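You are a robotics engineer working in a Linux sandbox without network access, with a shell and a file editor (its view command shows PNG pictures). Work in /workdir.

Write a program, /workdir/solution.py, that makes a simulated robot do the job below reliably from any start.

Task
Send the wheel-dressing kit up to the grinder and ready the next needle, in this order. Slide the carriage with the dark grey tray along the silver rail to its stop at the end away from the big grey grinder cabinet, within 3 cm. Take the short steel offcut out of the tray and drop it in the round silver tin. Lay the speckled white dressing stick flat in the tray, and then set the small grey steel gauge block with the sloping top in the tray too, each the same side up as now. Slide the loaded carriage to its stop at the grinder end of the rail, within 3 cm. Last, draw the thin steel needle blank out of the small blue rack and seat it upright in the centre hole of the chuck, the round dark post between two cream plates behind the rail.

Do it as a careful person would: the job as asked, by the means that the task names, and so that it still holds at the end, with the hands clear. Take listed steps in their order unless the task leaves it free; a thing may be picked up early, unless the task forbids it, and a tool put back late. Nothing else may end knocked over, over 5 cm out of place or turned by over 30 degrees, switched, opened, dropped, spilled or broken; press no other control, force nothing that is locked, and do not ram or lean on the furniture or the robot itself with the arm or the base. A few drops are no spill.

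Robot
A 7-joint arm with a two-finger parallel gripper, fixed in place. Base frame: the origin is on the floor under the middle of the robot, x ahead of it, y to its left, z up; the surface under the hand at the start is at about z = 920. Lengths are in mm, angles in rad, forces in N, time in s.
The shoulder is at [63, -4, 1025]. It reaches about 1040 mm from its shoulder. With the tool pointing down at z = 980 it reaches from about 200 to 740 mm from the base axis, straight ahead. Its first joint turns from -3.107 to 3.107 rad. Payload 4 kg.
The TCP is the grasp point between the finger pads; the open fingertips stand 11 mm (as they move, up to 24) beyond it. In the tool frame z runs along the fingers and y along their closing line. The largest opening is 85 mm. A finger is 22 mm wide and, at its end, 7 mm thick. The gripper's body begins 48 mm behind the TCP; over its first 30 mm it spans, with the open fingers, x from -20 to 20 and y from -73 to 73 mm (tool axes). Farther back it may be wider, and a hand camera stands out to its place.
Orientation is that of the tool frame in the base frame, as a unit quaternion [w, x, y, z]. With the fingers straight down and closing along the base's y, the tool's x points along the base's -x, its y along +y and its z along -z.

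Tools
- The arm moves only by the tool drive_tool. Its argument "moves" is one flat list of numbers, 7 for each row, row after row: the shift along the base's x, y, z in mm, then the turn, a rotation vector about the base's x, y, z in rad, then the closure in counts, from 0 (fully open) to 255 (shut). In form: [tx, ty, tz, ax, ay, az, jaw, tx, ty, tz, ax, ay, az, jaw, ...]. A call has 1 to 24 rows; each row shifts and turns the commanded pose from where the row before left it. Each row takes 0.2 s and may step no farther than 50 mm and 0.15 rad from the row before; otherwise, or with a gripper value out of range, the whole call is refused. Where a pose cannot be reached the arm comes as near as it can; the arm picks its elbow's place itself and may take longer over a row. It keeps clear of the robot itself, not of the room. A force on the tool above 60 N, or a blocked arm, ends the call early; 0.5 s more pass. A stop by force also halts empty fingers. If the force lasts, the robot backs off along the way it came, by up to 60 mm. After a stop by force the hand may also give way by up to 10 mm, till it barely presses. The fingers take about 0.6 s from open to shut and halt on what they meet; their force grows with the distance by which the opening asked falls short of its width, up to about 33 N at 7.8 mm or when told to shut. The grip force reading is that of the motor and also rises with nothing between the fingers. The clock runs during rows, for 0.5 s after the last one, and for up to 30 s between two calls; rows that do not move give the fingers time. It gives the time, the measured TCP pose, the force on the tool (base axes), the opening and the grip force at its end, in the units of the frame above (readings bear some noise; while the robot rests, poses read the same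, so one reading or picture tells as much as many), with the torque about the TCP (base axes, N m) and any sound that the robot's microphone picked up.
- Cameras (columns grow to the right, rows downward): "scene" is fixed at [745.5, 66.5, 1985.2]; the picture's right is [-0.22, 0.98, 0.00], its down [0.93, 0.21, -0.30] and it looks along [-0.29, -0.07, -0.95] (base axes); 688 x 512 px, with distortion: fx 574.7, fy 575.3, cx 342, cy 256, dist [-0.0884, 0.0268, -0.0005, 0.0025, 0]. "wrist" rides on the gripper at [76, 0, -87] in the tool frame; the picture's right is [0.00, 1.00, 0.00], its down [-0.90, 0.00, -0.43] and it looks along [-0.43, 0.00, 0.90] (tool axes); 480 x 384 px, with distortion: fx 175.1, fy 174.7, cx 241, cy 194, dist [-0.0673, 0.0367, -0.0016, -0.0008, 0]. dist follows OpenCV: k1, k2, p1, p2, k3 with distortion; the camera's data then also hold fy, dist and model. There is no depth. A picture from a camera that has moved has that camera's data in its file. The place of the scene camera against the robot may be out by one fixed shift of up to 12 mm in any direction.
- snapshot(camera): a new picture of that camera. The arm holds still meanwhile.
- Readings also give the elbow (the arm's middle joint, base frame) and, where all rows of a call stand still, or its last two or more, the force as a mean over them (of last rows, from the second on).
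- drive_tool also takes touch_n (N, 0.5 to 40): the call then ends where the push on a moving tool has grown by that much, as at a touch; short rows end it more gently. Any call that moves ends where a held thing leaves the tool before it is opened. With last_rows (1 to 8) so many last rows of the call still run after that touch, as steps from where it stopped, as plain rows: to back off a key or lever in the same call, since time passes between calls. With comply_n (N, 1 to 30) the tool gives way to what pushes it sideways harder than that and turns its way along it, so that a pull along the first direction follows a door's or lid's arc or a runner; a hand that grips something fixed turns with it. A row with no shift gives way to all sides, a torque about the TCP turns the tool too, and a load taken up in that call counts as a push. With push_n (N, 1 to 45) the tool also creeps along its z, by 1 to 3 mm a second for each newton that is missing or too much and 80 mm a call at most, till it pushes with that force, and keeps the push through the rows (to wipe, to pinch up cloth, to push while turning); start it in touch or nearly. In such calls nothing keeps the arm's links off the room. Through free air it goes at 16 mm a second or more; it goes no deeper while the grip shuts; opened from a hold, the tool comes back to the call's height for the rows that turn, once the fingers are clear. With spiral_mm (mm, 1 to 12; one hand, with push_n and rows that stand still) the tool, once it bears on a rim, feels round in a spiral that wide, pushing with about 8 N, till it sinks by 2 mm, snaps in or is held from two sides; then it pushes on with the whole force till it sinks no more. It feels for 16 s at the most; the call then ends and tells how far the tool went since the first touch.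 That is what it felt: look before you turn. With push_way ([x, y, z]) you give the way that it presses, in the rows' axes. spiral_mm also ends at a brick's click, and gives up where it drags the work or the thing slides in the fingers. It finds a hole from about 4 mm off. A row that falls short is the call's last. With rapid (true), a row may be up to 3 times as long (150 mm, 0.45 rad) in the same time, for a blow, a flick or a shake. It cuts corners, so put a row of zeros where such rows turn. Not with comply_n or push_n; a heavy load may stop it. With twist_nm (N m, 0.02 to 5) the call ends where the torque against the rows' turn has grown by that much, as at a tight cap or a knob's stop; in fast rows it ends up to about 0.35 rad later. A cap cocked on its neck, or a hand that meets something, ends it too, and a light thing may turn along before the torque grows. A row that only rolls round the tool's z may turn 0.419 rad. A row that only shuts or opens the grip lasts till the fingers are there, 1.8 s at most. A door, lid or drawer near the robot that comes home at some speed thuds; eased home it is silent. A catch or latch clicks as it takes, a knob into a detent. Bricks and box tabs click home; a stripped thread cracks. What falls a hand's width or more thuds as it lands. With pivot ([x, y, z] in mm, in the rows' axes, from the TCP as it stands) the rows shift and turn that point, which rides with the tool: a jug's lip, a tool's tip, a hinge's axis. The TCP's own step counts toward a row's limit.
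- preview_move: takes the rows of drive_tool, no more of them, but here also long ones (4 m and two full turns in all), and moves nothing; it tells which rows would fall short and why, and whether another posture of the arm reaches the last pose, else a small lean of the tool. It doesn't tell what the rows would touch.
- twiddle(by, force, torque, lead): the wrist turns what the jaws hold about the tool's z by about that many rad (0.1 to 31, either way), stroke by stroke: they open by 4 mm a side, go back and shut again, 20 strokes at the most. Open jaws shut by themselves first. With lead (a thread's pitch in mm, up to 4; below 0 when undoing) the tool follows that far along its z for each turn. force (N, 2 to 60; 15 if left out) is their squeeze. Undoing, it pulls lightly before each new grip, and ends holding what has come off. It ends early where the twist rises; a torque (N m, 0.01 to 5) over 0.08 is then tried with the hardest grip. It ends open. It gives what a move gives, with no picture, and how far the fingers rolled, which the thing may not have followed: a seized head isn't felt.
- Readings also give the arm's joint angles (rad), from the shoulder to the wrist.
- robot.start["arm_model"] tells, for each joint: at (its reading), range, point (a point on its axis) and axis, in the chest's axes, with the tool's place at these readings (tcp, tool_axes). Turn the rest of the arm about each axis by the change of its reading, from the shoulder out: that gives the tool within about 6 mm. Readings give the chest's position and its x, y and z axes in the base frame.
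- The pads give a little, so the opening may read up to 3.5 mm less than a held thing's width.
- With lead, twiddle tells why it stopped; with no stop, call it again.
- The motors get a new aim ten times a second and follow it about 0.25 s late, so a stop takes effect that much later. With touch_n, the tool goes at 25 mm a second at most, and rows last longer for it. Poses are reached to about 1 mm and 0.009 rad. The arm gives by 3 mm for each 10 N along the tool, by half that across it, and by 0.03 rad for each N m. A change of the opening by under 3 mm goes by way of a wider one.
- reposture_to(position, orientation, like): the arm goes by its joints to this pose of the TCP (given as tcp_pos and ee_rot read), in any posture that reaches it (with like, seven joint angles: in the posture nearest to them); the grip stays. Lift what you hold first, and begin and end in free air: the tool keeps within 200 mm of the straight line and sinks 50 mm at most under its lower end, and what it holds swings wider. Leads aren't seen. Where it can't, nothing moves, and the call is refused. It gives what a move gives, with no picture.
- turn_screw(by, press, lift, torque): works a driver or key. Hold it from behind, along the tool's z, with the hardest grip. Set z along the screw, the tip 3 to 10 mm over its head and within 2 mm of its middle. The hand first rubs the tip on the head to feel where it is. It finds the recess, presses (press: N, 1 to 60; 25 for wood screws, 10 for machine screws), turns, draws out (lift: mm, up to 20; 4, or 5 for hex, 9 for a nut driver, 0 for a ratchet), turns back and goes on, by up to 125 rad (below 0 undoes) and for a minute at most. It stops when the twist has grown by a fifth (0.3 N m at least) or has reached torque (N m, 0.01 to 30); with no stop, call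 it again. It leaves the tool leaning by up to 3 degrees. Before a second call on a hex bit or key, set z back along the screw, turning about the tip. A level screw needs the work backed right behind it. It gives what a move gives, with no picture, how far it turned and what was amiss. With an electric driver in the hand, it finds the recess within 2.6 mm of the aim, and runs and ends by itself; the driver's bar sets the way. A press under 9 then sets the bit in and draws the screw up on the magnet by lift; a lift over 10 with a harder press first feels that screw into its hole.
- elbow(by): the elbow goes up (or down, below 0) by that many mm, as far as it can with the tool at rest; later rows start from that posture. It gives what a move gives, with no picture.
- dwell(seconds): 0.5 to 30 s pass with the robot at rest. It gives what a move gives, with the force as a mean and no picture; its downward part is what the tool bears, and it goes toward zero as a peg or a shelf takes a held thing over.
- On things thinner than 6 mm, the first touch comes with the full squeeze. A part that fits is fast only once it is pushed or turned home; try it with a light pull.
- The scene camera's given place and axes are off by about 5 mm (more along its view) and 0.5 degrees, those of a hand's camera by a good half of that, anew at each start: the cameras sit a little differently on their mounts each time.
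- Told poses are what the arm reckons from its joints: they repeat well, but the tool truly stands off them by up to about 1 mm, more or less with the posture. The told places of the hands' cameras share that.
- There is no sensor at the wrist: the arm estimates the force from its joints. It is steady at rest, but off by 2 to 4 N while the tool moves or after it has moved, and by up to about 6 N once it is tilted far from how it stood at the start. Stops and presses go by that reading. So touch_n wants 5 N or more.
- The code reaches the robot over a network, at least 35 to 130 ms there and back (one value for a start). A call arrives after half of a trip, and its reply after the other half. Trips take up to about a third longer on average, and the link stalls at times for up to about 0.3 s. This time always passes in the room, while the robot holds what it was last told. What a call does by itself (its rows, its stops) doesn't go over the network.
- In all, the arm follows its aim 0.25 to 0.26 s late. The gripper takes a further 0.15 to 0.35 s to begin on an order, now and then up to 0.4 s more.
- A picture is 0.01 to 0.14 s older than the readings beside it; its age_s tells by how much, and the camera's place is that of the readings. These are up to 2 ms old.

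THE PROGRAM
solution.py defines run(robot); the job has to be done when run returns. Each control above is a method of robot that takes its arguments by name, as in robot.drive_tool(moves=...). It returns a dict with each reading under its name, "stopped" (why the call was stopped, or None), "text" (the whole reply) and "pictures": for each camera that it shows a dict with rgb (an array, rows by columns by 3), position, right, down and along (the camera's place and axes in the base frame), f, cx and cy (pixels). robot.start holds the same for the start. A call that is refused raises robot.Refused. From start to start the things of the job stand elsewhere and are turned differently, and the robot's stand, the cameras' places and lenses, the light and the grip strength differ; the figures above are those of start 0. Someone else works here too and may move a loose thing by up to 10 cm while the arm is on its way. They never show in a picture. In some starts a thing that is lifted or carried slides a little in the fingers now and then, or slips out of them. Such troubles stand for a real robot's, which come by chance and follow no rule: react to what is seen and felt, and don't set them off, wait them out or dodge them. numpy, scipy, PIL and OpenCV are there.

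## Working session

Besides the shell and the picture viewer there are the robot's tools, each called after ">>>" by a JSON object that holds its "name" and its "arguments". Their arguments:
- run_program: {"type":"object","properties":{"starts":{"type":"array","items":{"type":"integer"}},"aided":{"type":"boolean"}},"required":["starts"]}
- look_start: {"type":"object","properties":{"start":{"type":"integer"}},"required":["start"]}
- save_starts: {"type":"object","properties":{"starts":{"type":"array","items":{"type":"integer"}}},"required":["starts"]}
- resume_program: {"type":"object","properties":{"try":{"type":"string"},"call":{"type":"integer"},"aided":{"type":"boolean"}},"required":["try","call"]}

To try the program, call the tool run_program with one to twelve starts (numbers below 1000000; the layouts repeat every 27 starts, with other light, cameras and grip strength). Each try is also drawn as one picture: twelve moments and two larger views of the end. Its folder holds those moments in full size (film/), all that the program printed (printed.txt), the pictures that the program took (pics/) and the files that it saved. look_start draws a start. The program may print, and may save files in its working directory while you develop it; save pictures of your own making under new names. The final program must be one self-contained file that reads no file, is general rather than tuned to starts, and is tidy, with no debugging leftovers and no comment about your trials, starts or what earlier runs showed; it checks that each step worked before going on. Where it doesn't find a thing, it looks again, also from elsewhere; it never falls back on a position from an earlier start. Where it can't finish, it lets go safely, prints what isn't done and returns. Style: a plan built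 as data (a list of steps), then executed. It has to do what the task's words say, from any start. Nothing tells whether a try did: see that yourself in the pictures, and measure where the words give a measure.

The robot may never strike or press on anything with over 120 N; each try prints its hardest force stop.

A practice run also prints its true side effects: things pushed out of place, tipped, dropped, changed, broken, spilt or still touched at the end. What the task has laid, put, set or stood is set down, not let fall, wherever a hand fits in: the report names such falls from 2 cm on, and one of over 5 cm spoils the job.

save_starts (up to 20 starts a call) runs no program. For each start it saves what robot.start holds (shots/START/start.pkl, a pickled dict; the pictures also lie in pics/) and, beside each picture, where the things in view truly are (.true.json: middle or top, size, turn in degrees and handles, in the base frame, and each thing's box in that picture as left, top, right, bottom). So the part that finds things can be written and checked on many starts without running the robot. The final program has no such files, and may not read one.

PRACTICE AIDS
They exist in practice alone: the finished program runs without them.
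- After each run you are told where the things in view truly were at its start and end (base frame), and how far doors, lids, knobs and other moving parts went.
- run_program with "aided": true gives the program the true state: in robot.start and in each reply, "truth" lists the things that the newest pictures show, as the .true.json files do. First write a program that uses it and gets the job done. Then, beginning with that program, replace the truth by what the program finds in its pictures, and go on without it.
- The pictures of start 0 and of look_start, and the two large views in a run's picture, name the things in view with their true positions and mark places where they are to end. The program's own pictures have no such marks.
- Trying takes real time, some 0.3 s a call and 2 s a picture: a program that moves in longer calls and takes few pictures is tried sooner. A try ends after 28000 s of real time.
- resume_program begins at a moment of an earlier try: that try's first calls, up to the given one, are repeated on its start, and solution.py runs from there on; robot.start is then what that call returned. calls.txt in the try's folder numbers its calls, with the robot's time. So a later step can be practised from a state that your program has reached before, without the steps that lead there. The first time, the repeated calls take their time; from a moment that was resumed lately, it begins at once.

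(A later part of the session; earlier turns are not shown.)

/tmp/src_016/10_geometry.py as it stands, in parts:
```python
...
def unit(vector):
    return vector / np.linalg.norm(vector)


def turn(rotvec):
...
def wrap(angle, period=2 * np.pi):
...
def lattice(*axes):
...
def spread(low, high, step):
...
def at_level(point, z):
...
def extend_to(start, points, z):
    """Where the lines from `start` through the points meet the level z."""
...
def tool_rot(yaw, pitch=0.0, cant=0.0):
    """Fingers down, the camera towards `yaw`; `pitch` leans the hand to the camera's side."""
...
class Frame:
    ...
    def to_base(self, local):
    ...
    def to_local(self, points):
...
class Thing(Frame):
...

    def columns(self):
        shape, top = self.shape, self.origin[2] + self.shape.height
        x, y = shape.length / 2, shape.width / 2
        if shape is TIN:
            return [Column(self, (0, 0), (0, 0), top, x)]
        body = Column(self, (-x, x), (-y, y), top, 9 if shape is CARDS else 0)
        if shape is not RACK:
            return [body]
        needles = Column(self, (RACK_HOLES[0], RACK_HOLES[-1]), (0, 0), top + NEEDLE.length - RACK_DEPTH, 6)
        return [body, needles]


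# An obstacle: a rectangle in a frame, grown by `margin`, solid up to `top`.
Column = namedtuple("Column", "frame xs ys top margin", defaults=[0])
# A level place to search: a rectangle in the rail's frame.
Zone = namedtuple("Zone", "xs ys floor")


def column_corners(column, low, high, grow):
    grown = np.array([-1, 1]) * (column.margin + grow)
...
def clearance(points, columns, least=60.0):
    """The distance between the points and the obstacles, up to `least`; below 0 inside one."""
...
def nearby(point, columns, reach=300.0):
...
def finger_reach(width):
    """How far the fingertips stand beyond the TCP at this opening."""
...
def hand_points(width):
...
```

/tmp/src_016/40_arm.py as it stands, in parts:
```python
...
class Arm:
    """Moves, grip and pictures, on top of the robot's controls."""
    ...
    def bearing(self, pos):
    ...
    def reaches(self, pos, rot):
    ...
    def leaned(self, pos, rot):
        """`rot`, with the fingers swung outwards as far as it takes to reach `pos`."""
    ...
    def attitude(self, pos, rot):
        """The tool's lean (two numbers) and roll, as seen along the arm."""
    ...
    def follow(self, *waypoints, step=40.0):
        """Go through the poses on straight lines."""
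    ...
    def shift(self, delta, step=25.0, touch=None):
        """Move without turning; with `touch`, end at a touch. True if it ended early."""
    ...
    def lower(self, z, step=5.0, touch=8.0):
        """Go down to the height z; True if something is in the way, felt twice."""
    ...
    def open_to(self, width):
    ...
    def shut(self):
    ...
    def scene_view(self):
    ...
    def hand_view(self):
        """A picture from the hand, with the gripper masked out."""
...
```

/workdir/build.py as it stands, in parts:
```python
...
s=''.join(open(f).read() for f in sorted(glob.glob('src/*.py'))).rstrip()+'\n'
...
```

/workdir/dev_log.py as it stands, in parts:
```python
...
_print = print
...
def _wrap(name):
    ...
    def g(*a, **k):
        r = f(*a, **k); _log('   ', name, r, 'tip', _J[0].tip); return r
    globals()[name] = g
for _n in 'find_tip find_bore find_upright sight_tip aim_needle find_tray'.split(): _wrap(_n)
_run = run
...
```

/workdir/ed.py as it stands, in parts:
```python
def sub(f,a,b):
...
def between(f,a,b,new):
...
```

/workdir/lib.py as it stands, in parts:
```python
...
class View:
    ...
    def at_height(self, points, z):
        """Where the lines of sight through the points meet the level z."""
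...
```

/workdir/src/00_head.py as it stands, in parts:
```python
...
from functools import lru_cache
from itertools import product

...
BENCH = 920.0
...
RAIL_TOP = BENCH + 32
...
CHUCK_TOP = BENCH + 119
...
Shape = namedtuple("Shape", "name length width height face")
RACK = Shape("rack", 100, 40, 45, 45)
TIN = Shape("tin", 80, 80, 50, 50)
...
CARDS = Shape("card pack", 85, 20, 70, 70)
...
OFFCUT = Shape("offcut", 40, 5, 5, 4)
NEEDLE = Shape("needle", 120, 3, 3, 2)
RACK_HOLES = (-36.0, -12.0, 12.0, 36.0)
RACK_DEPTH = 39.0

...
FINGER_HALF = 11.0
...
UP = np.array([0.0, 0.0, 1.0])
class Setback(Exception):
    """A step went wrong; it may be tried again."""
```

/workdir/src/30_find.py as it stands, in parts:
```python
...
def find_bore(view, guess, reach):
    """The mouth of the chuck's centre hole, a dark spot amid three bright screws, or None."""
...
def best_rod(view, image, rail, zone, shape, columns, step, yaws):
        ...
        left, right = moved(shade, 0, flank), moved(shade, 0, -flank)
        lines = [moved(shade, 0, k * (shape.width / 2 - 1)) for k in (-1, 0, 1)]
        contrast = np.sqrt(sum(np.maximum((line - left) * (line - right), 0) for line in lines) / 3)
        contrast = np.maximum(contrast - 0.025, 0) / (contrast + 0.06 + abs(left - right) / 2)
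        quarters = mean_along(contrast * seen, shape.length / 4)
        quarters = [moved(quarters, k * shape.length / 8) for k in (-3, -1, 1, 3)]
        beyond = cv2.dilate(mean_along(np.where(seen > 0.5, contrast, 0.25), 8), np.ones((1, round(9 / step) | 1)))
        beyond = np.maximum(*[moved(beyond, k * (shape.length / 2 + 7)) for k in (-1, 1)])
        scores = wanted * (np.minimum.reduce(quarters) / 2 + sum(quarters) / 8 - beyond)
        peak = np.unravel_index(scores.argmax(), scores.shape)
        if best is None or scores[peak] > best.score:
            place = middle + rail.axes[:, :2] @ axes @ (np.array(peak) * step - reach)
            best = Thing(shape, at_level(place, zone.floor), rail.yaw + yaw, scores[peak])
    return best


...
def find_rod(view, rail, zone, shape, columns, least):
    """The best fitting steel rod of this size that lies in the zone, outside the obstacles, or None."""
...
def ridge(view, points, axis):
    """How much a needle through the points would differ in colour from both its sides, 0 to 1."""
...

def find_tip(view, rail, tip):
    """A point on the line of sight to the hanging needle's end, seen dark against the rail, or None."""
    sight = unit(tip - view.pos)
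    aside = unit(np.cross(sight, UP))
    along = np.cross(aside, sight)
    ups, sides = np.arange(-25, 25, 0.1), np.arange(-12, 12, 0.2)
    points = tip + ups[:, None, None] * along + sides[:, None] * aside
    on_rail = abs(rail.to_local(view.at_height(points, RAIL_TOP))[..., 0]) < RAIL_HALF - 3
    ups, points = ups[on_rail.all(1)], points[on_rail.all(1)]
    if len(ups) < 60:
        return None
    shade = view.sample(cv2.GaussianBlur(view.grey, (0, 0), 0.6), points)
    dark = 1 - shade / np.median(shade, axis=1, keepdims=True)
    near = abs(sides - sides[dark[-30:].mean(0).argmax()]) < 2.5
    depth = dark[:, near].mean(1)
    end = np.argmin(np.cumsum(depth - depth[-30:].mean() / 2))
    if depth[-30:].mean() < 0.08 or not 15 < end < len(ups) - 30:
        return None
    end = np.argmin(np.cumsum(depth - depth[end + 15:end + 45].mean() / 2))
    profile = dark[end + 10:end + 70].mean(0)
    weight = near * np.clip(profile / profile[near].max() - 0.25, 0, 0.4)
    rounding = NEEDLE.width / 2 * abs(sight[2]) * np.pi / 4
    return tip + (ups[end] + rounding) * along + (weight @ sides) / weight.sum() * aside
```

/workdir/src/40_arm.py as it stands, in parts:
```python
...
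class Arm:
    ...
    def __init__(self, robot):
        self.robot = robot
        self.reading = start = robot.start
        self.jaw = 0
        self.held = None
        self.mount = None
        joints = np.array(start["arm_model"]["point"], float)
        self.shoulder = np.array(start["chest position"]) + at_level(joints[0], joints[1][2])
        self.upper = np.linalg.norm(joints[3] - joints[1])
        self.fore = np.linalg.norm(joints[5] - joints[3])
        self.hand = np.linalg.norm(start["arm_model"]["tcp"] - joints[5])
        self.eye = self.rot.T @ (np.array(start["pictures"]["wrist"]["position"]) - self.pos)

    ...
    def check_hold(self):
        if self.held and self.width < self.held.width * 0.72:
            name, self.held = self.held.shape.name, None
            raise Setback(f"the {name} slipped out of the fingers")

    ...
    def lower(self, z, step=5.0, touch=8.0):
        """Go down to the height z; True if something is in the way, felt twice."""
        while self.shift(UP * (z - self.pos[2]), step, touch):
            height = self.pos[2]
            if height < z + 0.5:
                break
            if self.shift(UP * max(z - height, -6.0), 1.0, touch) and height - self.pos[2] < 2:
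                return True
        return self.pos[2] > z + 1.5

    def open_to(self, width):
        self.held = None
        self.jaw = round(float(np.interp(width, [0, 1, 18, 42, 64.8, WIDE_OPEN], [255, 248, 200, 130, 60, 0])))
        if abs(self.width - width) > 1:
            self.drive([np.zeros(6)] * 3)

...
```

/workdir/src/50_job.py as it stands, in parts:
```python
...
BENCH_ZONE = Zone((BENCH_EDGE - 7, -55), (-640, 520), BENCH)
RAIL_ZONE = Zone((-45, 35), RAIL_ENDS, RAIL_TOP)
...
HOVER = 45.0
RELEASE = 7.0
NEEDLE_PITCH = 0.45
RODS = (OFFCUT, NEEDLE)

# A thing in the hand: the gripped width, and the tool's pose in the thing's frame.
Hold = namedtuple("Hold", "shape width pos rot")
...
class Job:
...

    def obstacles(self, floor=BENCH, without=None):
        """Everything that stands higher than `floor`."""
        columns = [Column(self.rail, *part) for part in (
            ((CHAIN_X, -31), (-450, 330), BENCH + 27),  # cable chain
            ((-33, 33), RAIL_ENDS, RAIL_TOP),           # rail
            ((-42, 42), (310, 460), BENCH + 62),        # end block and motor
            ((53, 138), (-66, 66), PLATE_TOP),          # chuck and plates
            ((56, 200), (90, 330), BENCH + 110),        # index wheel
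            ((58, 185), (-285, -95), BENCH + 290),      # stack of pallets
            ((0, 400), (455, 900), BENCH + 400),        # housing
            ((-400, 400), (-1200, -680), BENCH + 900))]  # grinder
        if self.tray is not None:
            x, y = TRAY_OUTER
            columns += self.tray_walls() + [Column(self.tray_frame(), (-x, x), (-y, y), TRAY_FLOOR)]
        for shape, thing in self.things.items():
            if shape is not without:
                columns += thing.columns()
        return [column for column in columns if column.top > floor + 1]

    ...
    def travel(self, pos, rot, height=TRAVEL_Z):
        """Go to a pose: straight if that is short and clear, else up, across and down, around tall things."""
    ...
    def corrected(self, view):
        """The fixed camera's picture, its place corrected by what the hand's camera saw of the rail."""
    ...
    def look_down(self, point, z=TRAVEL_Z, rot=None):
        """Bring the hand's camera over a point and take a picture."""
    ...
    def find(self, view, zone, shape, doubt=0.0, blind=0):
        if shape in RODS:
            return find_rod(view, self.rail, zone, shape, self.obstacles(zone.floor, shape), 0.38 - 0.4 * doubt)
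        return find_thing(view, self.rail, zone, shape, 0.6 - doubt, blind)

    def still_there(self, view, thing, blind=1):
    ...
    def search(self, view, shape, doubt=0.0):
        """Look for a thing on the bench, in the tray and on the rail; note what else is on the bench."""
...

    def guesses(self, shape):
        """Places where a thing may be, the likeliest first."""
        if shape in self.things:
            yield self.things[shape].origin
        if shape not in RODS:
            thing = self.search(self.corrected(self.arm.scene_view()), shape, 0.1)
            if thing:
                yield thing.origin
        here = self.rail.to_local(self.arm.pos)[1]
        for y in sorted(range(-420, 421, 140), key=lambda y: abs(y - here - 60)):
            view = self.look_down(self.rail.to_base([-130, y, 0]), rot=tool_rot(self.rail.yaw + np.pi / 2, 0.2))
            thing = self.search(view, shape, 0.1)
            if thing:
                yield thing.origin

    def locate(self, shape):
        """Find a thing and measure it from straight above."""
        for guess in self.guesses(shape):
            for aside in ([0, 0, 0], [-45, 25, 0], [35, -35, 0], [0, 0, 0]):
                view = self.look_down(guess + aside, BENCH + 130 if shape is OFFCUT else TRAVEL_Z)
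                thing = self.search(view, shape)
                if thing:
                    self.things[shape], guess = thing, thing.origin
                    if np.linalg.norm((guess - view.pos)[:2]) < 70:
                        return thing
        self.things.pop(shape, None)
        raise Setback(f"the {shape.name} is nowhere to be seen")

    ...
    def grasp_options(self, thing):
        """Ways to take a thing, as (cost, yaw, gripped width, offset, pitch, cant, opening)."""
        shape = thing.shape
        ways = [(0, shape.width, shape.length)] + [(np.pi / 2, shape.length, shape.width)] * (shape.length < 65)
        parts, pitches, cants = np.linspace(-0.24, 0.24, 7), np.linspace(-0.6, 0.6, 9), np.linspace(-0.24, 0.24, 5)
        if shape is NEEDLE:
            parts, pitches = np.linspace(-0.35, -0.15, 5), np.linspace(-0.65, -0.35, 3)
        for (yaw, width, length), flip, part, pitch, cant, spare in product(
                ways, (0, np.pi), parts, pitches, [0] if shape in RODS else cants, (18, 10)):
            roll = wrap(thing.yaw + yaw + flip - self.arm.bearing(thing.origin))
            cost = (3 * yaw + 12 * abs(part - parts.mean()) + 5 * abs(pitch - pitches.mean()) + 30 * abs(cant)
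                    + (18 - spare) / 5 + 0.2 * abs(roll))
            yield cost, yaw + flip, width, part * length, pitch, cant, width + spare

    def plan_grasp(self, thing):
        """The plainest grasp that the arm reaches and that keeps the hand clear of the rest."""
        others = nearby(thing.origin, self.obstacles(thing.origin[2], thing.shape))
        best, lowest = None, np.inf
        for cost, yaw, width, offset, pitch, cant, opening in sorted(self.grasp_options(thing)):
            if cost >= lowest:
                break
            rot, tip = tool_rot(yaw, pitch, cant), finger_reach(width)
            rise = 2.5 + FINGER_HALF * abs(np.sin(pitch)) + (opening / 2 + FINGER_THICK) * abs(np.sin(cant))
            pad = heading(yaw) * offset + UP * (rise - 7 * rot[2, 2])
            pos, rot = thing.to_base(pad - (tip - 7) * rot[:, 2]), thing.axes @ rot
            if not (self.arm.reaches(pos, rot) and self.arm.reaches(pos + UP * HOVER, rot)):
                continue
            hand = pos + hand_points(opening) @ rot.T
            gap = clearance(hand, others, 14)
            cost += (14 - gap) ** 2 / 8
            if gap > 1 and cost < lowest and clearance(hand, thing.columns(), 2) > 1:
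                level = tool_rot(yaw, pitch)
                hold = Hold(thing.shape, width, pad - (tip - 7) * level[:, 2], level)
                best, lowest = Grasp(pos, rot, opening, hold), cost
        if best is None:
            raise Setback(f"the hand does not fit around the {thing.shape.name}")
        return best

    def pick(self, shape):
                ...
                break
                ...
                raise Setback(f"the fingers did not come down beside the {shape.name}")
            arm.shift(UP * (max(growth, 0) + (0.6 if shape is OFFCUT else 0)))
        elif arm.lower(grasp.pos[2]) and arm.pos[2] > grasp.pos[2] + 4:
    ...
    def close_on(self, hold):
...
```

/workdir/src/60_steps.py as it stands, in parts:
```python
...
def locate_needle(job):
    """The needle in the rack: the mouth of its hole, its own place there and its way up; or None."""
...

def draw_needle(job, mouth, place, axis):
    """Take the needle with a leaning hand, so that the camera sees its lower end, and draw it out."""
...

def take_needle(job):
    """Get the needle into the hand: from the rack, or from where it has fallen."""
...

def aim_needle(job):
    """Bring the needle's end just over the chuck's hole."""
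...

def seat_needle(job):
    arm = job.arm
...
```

```bash
cd /workdir && python3 - <<'EOF'
from ed import *
sub('00_head.py','NEEDLE = Shape("needle", 120, 3, 3, 2)\n','NEEDLE = Shape("needle", 120, 3, 3, 2)\nNEEDLE_PART = NEEDLE._replace(length=56)\n')
sub('10_geometry.py','return vector / np.linalg.norm(vector)\n','return vector / np.linalg.norm(vector, axis=-1, keepdims=True)\n')
between('10_geometry.py','    def columns(self):','# An obstacle','''    def column(self):
        shape, top = self.shape, self.origin[2] + self.shape.height
        x, y = shape.length / 2, shape.width / 2
        if shape is TIN:
            return Column(self, (0, 0), (0, 0), top, x)
        return Column(self, (-x, x), (-y, y), top, 9 if shape is CARDS else 0)


''')
sub('10_geometry.py','Zone = namedtuple("Zone", "xs ys floor")\n','Zone = namedtuple("Zone", "xs ys floor")\n# A needle anywhere in space.\nRod = namedtuple("Rod", "middle way score")\n')
sub('30_find.py','sum(quarters) / 8 - beyond)','sum(quarters) / 8 - beyond * (shape is not NEEDLE_PART))')
sub('30_find.py','def find_tip(view','''def best_needle(views, pairs):
    """The needle that fits the pictures best, on any of the lines through these pairs of points."""
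    ways, steps = unit(pairs[:, 1:] - pairs[:, :1]), np.arange(-110.0, 111, 2)
    points = pairs.mean(1, keepdims=True) + steps[:, None] * ways
    shown = np.array([ridge(view, points, ways) for view in views])
    total = np.cumsum((shown.mean(0) + shown.min(0)) / 2 * (points[..., 2] > BENCH - 6), 1)
    count, margin = NEEDLE.length // 2, 4
    first = np.arange(margin, len(steps) - count - margin)

    def mean(start, end):
        return (total[:, first + end] - total[:, first + start]) / (end - start)

    inside = np.array([mean(0, margin), mean(count - margin, count)])
    beyond = np.array([mean(-margin, 0), mean(count, count + margin)])
    scores = mean(0, count) + 0.2 * (inside - beyond).max(0) - 0.3 * beyond.max(0)
    line, start = np.unravel_index(scores.argmax(), scores.shape)
    return Rod(points[line, first[start] + 1:][:count].mean(0), ways[line, 0], scores[line, start])


def fit_needle(views, part):
    """The needle in space, given a part of it as the first picture shows it, laid on a level."""
    ends = part.to_base(np.outer([-0.5, 0.5], [part.shape.length, 0, 0]) + UP * NEEDLE.width / 2)
    heights = lattice(*[spread(BENCH - 2, BENCH + 90, 2)] * 2)
    rod = best_needle(views, views[0].at_height(ends, heights[..., None]))
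    for step in (3, 3, 1.5, 1.5, 0.8, 0.4):
        aside = unit(np.cross(UP, rod.way))
        moves = lattice(*[[0, -step, step]] * 4).reshape(-1, 2, 2) @ [aside, np.cross(rod.way, aside)]
        rod = best_needle(views, rod.middle + np.outer([-0.5, 0.5], rod.way) * NEEDLE.length + moves)
    return rod


def find_tip(view''')
sub('30_find.py','np.arange(-12, 12, 0.2)','np.arange(-9, 9, 0.2)')
between('40_arm.py','        while self.shift(UP * (z - self.pos[2]), step, touch):','    def open_to','''        while self.shift(UP * (z - self.pos[2]), step, touch) and self.pos[2] > z + 1.5:
            height = self.pos[2]
            self.shift(UP * max(z - height, -6.0), 1.0, touch)
            if height - self.pos[2] < 2:
                break
        return self.pos[2] > z + 1.5

''')
sub('40_arm.py','''            name, self.held = self.held.shape.name, None
''','''            name, self.held, self.lost_at = self.held.shape.name, None, self.pos
''')
sub('40_arm.py','''        self.held = None
        self.mount = None''','''        self.held = None
        self.lost_at = None
        self.mount = None''')
sub('50_job.py','RODS = (OFFCUT, NEEDLE)\n','')
sub('50_job.py','''    def obstacles(self, floor=BENCH, without=None):
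        """Everything that stands higher than `floor`."""
        columns =''','''    def machine(self):
        columns =''')
sub('50_job.py','''        for shape, thing in self.things.items():
            if shape is not without:
                columns += thing.columns()
''','''        return columns

    def obstacles(self, floor=BENCH, without=None):
        """Everything that stands higher than `floor`."""
        columns = self.machine() + [thing.column() for thing in self.things.values() if thing.shape is not without]
        if RACK in self.things and NEEDLE not in self.taken:
            top = BENCH + RACK.height + NEEDLE.length - RACK_DEPTH
            columns.append(Column(self.things[RACK], (RACK_HOLES[0], RACK_HOLES[-1]), (0, 0), top, 6))
''')
sub('50_job.py','''        if shape in RODS:
            return find_rod''','''        if shape is OFFCUT:
            return find_rod''')
between('50_job.py','    def guesses(self','    def locate(self','''    def sweep(self):
        """Pictures along the whole bench, outwards from where something was lost, or from the hand."""
        arm, rail = self.arm, self.rail
        here = rail.to_local(arm.pos if arm.lost_at is None else arm.lost_at)[1]
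        for x, ys in ((-130, range(-420, 421, 140)), (-60, range(-350, 351, 140))):
            for y in sorted(ys, key=lambda y: abs(y - here - 30)):
                yield self.look_down(rail.to_base([x, y, 0]), rot=tool_rot(rail.yaw + np.pi / 2, 0.05))

    def guesses(self, shape):
        """Places where a thing may be, the likeliest first."""
        if shape in self.things:
            yield self.things[shape].origin
        overview = [] if shape is OFFCUT else [self.corrected(self.arm.scene_view())]
        for view in chain(overview, self.sweep()):
            thing = self.search(view, shape, 0.1)
            if thing:
                yield thing.origin

''')
sub('00_head.py','from itertools import product','from itertools import chain, product')
sub('50_job.py','''        if shape is NEEDLE:
            parts, pitches = np.linspace(-0.35, -0.15, 5), np.linspace(-0.65, -0.35, 3)
''','')
sub('50_job.py','[0] if shape in RODS else cants','[0] if shape is OFFCUT else cants')
sub('50_job.py','''            cost = (3 * yaw + 12 * abs(part - parts.mean()) + 5 * abs(pitch - pitches.mean()) + 30 * abs(cant)
                    + (18 - spare) / 5 + 0.2 * abs(roll))
''','''            cost = 3 * yaw + 12 * abs(part) + 5 * abs(pitch) + 30 * abs(cant) + (18 - spare) / 5 + 0.2 * abs(roll)
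''')
sub('50_job.py','clearance(hand, thing.columns(), 2)','clearance(hand, [thing.column()], 2)')
sub('50_job.py','''        if shape in RODS:
            growth''','''        if shape is OFFCUT:
            growth''')
sub('50_job.py','(max(growth, 0) + (0.6 if shape is OFFCUT else 0))','(max(growth, 0) + 0.6)')
between('60_steps.py','def take_needle','def aim_needle','''def locate_fallen_needle(job):
    """Look along the bench for thin lines, and at each from both sides, until one proves to be the needle."""
    chain_links, *machine = job.machine()
    others = []
    for view in job.sweep():
        for zone in (BENCH_ZONE, RAIL_ZONE) * 2:
            columns = [column for column in machine + others if column.top > zone.floor + 1]
            part = find_rod(view, job.rail, zone, NEEDLE_PART, columns, 0.45)
            if part is None:
                continue
            rot = tool_rot(job.arm.bearing(part.origin) + wrap(part.yaw - job.arm.bearing(part.origin), np.pi))
            sides = [job.look_down(part.to_base([0, y, 0]), BENCH + 160, rot) for y in (-55, 55)]
            rod = fit_needle([view] + sides, part)
            if rod.score > 0.4:
                return rod
            others.append(part.column())
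    raise Setback("the needle is nowhere to be seen")


def needle_grasps(job, rod):
    """Ways to take a fallen needle near one end with the other in the camera's view, as (cost, pose, grip, tip)."""
    for end, butt, angle, cant, bite in product(
            (-1, 1), (12, 22, 32, 44, 56), np.arange(0.5, 1.35, 0.1), np.linspace(-0.5, 0.5, 5), (1.5, 4, 7, 10)):
        way = end * rod.way
        across = turn(way * cant) @ unit(np.cross(UP, way))
        axes = np.stack([way, across, np.cross(way, across)], 1)
        rot = axes @ tool_rot(0, angle - np.pi / 2)
        grip = [-FINGER_HALF, 0, finger_reach(0)] + bite * axes[:, 2] @ rot
        pos = rod.middle - way * (NEEDLE.length / 2 - butt) - rot @ grip
        cost = 5 * abs(angle - 0.7) + 6 / bite + 8 * abs(cant) + abs(butt - 35) / 20
        yield cost, (pos, rot), grip, grip + (NEEDLE.length - butt) * way @ rot


def pick_fallen_needle(job):
    arm, rod = job.arm, locate_fallen_needle(job)
    ends = rod.middle + np.outer([-0.5, 0.5], rod.way) * NEEDLE.length
    ends[ends[:, 2] < BENCH + 7, 2] = BENCH + NEEDLE.width / 2
    rod = rod._replace(middle=ends.mean(0), way=unit(ends[1] - ends[0]))
    others, best, lowest = nearby(rod.middle, job.obstacles(), 400), None, np.inf
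    for cost, (pos, rot), grip, tip in sorted(needle_grasps(job, rod), key=lambda option: option[0]):
        if cost >= lowest:
            break
        hand = pos + hand_points(NEEDLE_OPENING) @ rot.T
        if hand[:, 2].min() < BENCH - 1 or not all(arm.reaches(pos + UP * z, rot) for z in (0, HOVER, 2 * HOVER)):
            continue
        cost += (12 - clearance(hand + UP * 8, others, 12)) ** 2 / 12
        if cost < lowest and clearance(hand + UP * 3, others, 2) > 1:
            best, lowest = (pos, rot, grip, tip), cost
    if best is None:
        raise Setback("the hand does not fit around the needle")
    pos, rot, grip, tip = best
    arm.open_to(NEEDLE_OPENING)
    job.travel(pos + UP * HOVER, rot)
    arm.lower(pos[2] + 8) or arm.lower(pos[2] - 5, 1.0, 6)
    if arm.pos[2] > pos[2] + 4:
        raise Setback("the fingers met something beside the needle")
    close_on_needle(job, pos + rot @ grip, pos + rot @ tip)
    arm.shift(UP * HOVER, 8)


def take_needle(job):
    """Get the needle into the hand: from the rack, or from where it has fallen."""
    standing = locate_needle(job)
    if standing:
        draw_needle(job, *standing)
    elif NEEDLE in job.taken:
        pick_fallen_needle(job)
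    else:
        raise Setback("no needle is to be seen in the rack")


def hang_needle(job, yaws, target):
    """A pose in which the held needle hangs plumb; `target` tells where its end goes for a tool's attitude."""
    arm, (out, _, down) = job.arm, job.tip - job.grip
    for yaw in yaws:
        rot = tool_rot(yaw, np.arctan2(out, down))
        pos = target(rot) - rot @ job.tip
        if arm.reaches(pos, rot) and arm.reaches(pos - UP * 60, rot):
            return pos, rot
    raise Setback("the arm cannot hold the needle plumb there")


def sight_tip(job, length_known):
    """Measure where the held needle ends, with the bright rail behind it."""
    arm, known, backdrop = job.arm, job.tip, job.rail.to_base([0, -20, RAIL_TOP])
    for slid in (0, 15, 35, -12):
        job.tip = known + unit(known - job.grip) * slid
        pos, rot = hang_needle(job, job.rail.yaw + np.arange(1.95, 2.9, 0.15),
                               lambda r: extend_to(backdrop, backdrop + r @ (job.tip - arm.eye), RAIL_TOP + 50))
        job.travel(pos, rot, pos[2])
        view, tip = arm.hand_view(), arm.pos + arm.rot @ job.tip
        seen = find_tip(view, job.rail, tip)
        if seen is not None:
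            sight = seen - view.pos
            if length_known or np.linalg.norm(seen - tip) < 3:
                seen = view.at_height(seen, tip[2])
            else:
                seen = view.pos + sight * np.linalg.norm((tip - view.pos)[:2]) / np.linalg.norm(sight[:2])
            job.tip = arm.rot.T @ (seen - arm.pos)
            return
    job.tip = known
    raise Setback("the end of the needle cannot be made out")


''')
between('60_steps.py','def aim_needle','def seat_needle','''def aim_needle(job, nudge):
    """Bring the needle's end just over the chuck's hole, or by `nudge` beside it."""
    arm = job.arm
    for aside in ([0, 0, 20], [0, 14, 20], [8, -8, 35]):
        pos, rot = hang_needle(job, arm.bearing(job.bore) + np.arange(2.7, 1.1, -0.25), lambda _: job.bore + aside)
        arm.follow((at_level(arm.pos, pos[2]), arm.leaned(at_level(arm.pos, pos[2]), arm.rot)), (pos, rot), step=20)
        bore = find_bore(arm.hand_view(), job.bore, 10)
        if bore is not None:
            break
    else:
        raise Setback("the chuck's hole cannot be made out")
    job.bore = bore
    for _ in range(3):
        miss = bore + job.rail.axes @ [*nudge, 8] - (arm.pos + arm.rot @ job.tip)
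        if np.linalg.norm(miss * [1, 1, 0.2]) < 0.4:
            break
        arm.shift(miss, 4)


def insert_needle(job):
    """Lower the needle into the hole; where it meets the chuck's face, that tells its length better."""
    arm = job.arm
    for number, nudge in enumerate(NUDGES):
        if number % 3 == 0:
            sight_tip(job, length_known=number > 0)
        aim_needle(job, nudge)
        arm.lower(arm.pos[2] - 20, 1.0, 6) or arm.lower(arm.pos[2] - 36, 2.0, 7)
        tip = arm.pos + arm.rot @ job.tip
        if tip[2] < CHUCK_TOP - 18:
            return
        job.tip = arm.rot.T @ (extend_to(arm.pos + arm.rot @ arm.eye, tip, CHUCK_TOP) - arm.pos)
        arm.shift(UP * 20, 6)
    raise Setback("the needle does not go into the chuck")


''')
between('60_steps.py','def draw_needle','def locate_fallen_needle','''def close_on_needle(job, grip, tip):
    """Shut the fingers, and note where they hold the needle and where it ends, in the tool's frame."""
    arm = job.arm
    job.grip, job.tip = ([grip, tip] - arm.pos) @ arm.rot
    out, _, down = job.tip - job.grip
    rot = tool_rot(0, np.arctan2(out, down) - np.pi / 2)
    job.close_on(Hold(NEEDLE, NEEDLE.width, [NEEDLE.length / 2, 0, 0] - rot @ job.tip, rot))


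def draw_needle(job, mouth, place, axis):
    """Take the needle with a leaning hand, so that the camera sees its lower end, and draw it out."""
    arm = job.arm
    rots = [tool_rot(arm.bearing(mouth) + roll, NEEDLE_PITCH) for roll in np.arange(2.7, 0, -0.3)]
    rot = max(rots, key=lambda r: arm.reaches(place + UP * 33, r))
    across = rot[:, 1]
    axis = unit(axis - across * (axis @ across))
    place = place - across * ((place - mouth) @ across)
    grip = place + axis * 33
    pos = grip - 5 * rot[:, 2]
    arm.open_to(30)
    job.travel(pos + UP * 80, rot)
    if not job.still_there(arm.hand_view(), job.things[RACK]):
        raise Setback("the rack has moved")
    if arm.lower(pos[2] + 8):
        raise Setback("the fingers met something at the rack")
    arm.follow((pos, rot), step=8)
    close_on_needle(job, grip, place - axis * RACK_DEPTH)
    arm.shift(axis * (RACK_DEPTH + 10), 8)


''')
sub('50_job.py','NEEDLE_PITCH = 0.45\n','''NEEDLE_PITCH = 0.45
NEEDLE_OPENING = 18.0
NUDGES = ((0, 0), (0, 0), (1.5, 0), (0, 0), (-1.5, 0), (0, 1.3), (0, -1.3), (3, 0), (-3, 0))
''')
EOF
cat > dev_drop.py <<'EOF'
PLAN = [PLAN[0], PLAN[6], PLAN[7]]
ATTEMPTS = 4
_drive = Arm.drive; _once = []
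def _drive2(s, steps, **k):
    if s.held and not _once and np.linalg.norm(np.sum(steps, 0)[:2]) > 60:
        _once.append(1); rng = np.random.default_rng(int(abs(s.robot.start['tcp_pos'][1]) * 10) + int(s.robot.start['pictures']['wrist']['f'] * 100))
        n = rng.integers(len(steps) - 2); steps = steps[:n + 5]
        s.reading = s.robot.drive_tool(moves=[float(v) for i, st in enumerate(steps[:24]) for v in (*st, 255 if i < n else 225)])
        _print('DROP at', s.pos); s.shut()
    return _drive(s, steps, **k)
Arm.drive = _drive2
EOF
sed -i "s/'find_tip find_bore find_upright sight_tip aim_needle find_tray'/'find_tip find_bore find_upright sight_tip aim_needle find_tray fit_needle close_on_needle'/; s/r = f(\*a, \*\*k); _log('   ', name, r, 'tip', _J\[0\].tip); return r/r = f(*a, **k); _log('   ', name, r if name != 'find_upright' else r[3], *(['tip', _J[0].tip] if r is None else []), _T.get('needle blank') if name == 'fit_needle' else ''); return r/" dev_log.py; python3 build.py dev_log.py dev_drop.py; python3 -c "import solution"
```

```text
(no output)
```

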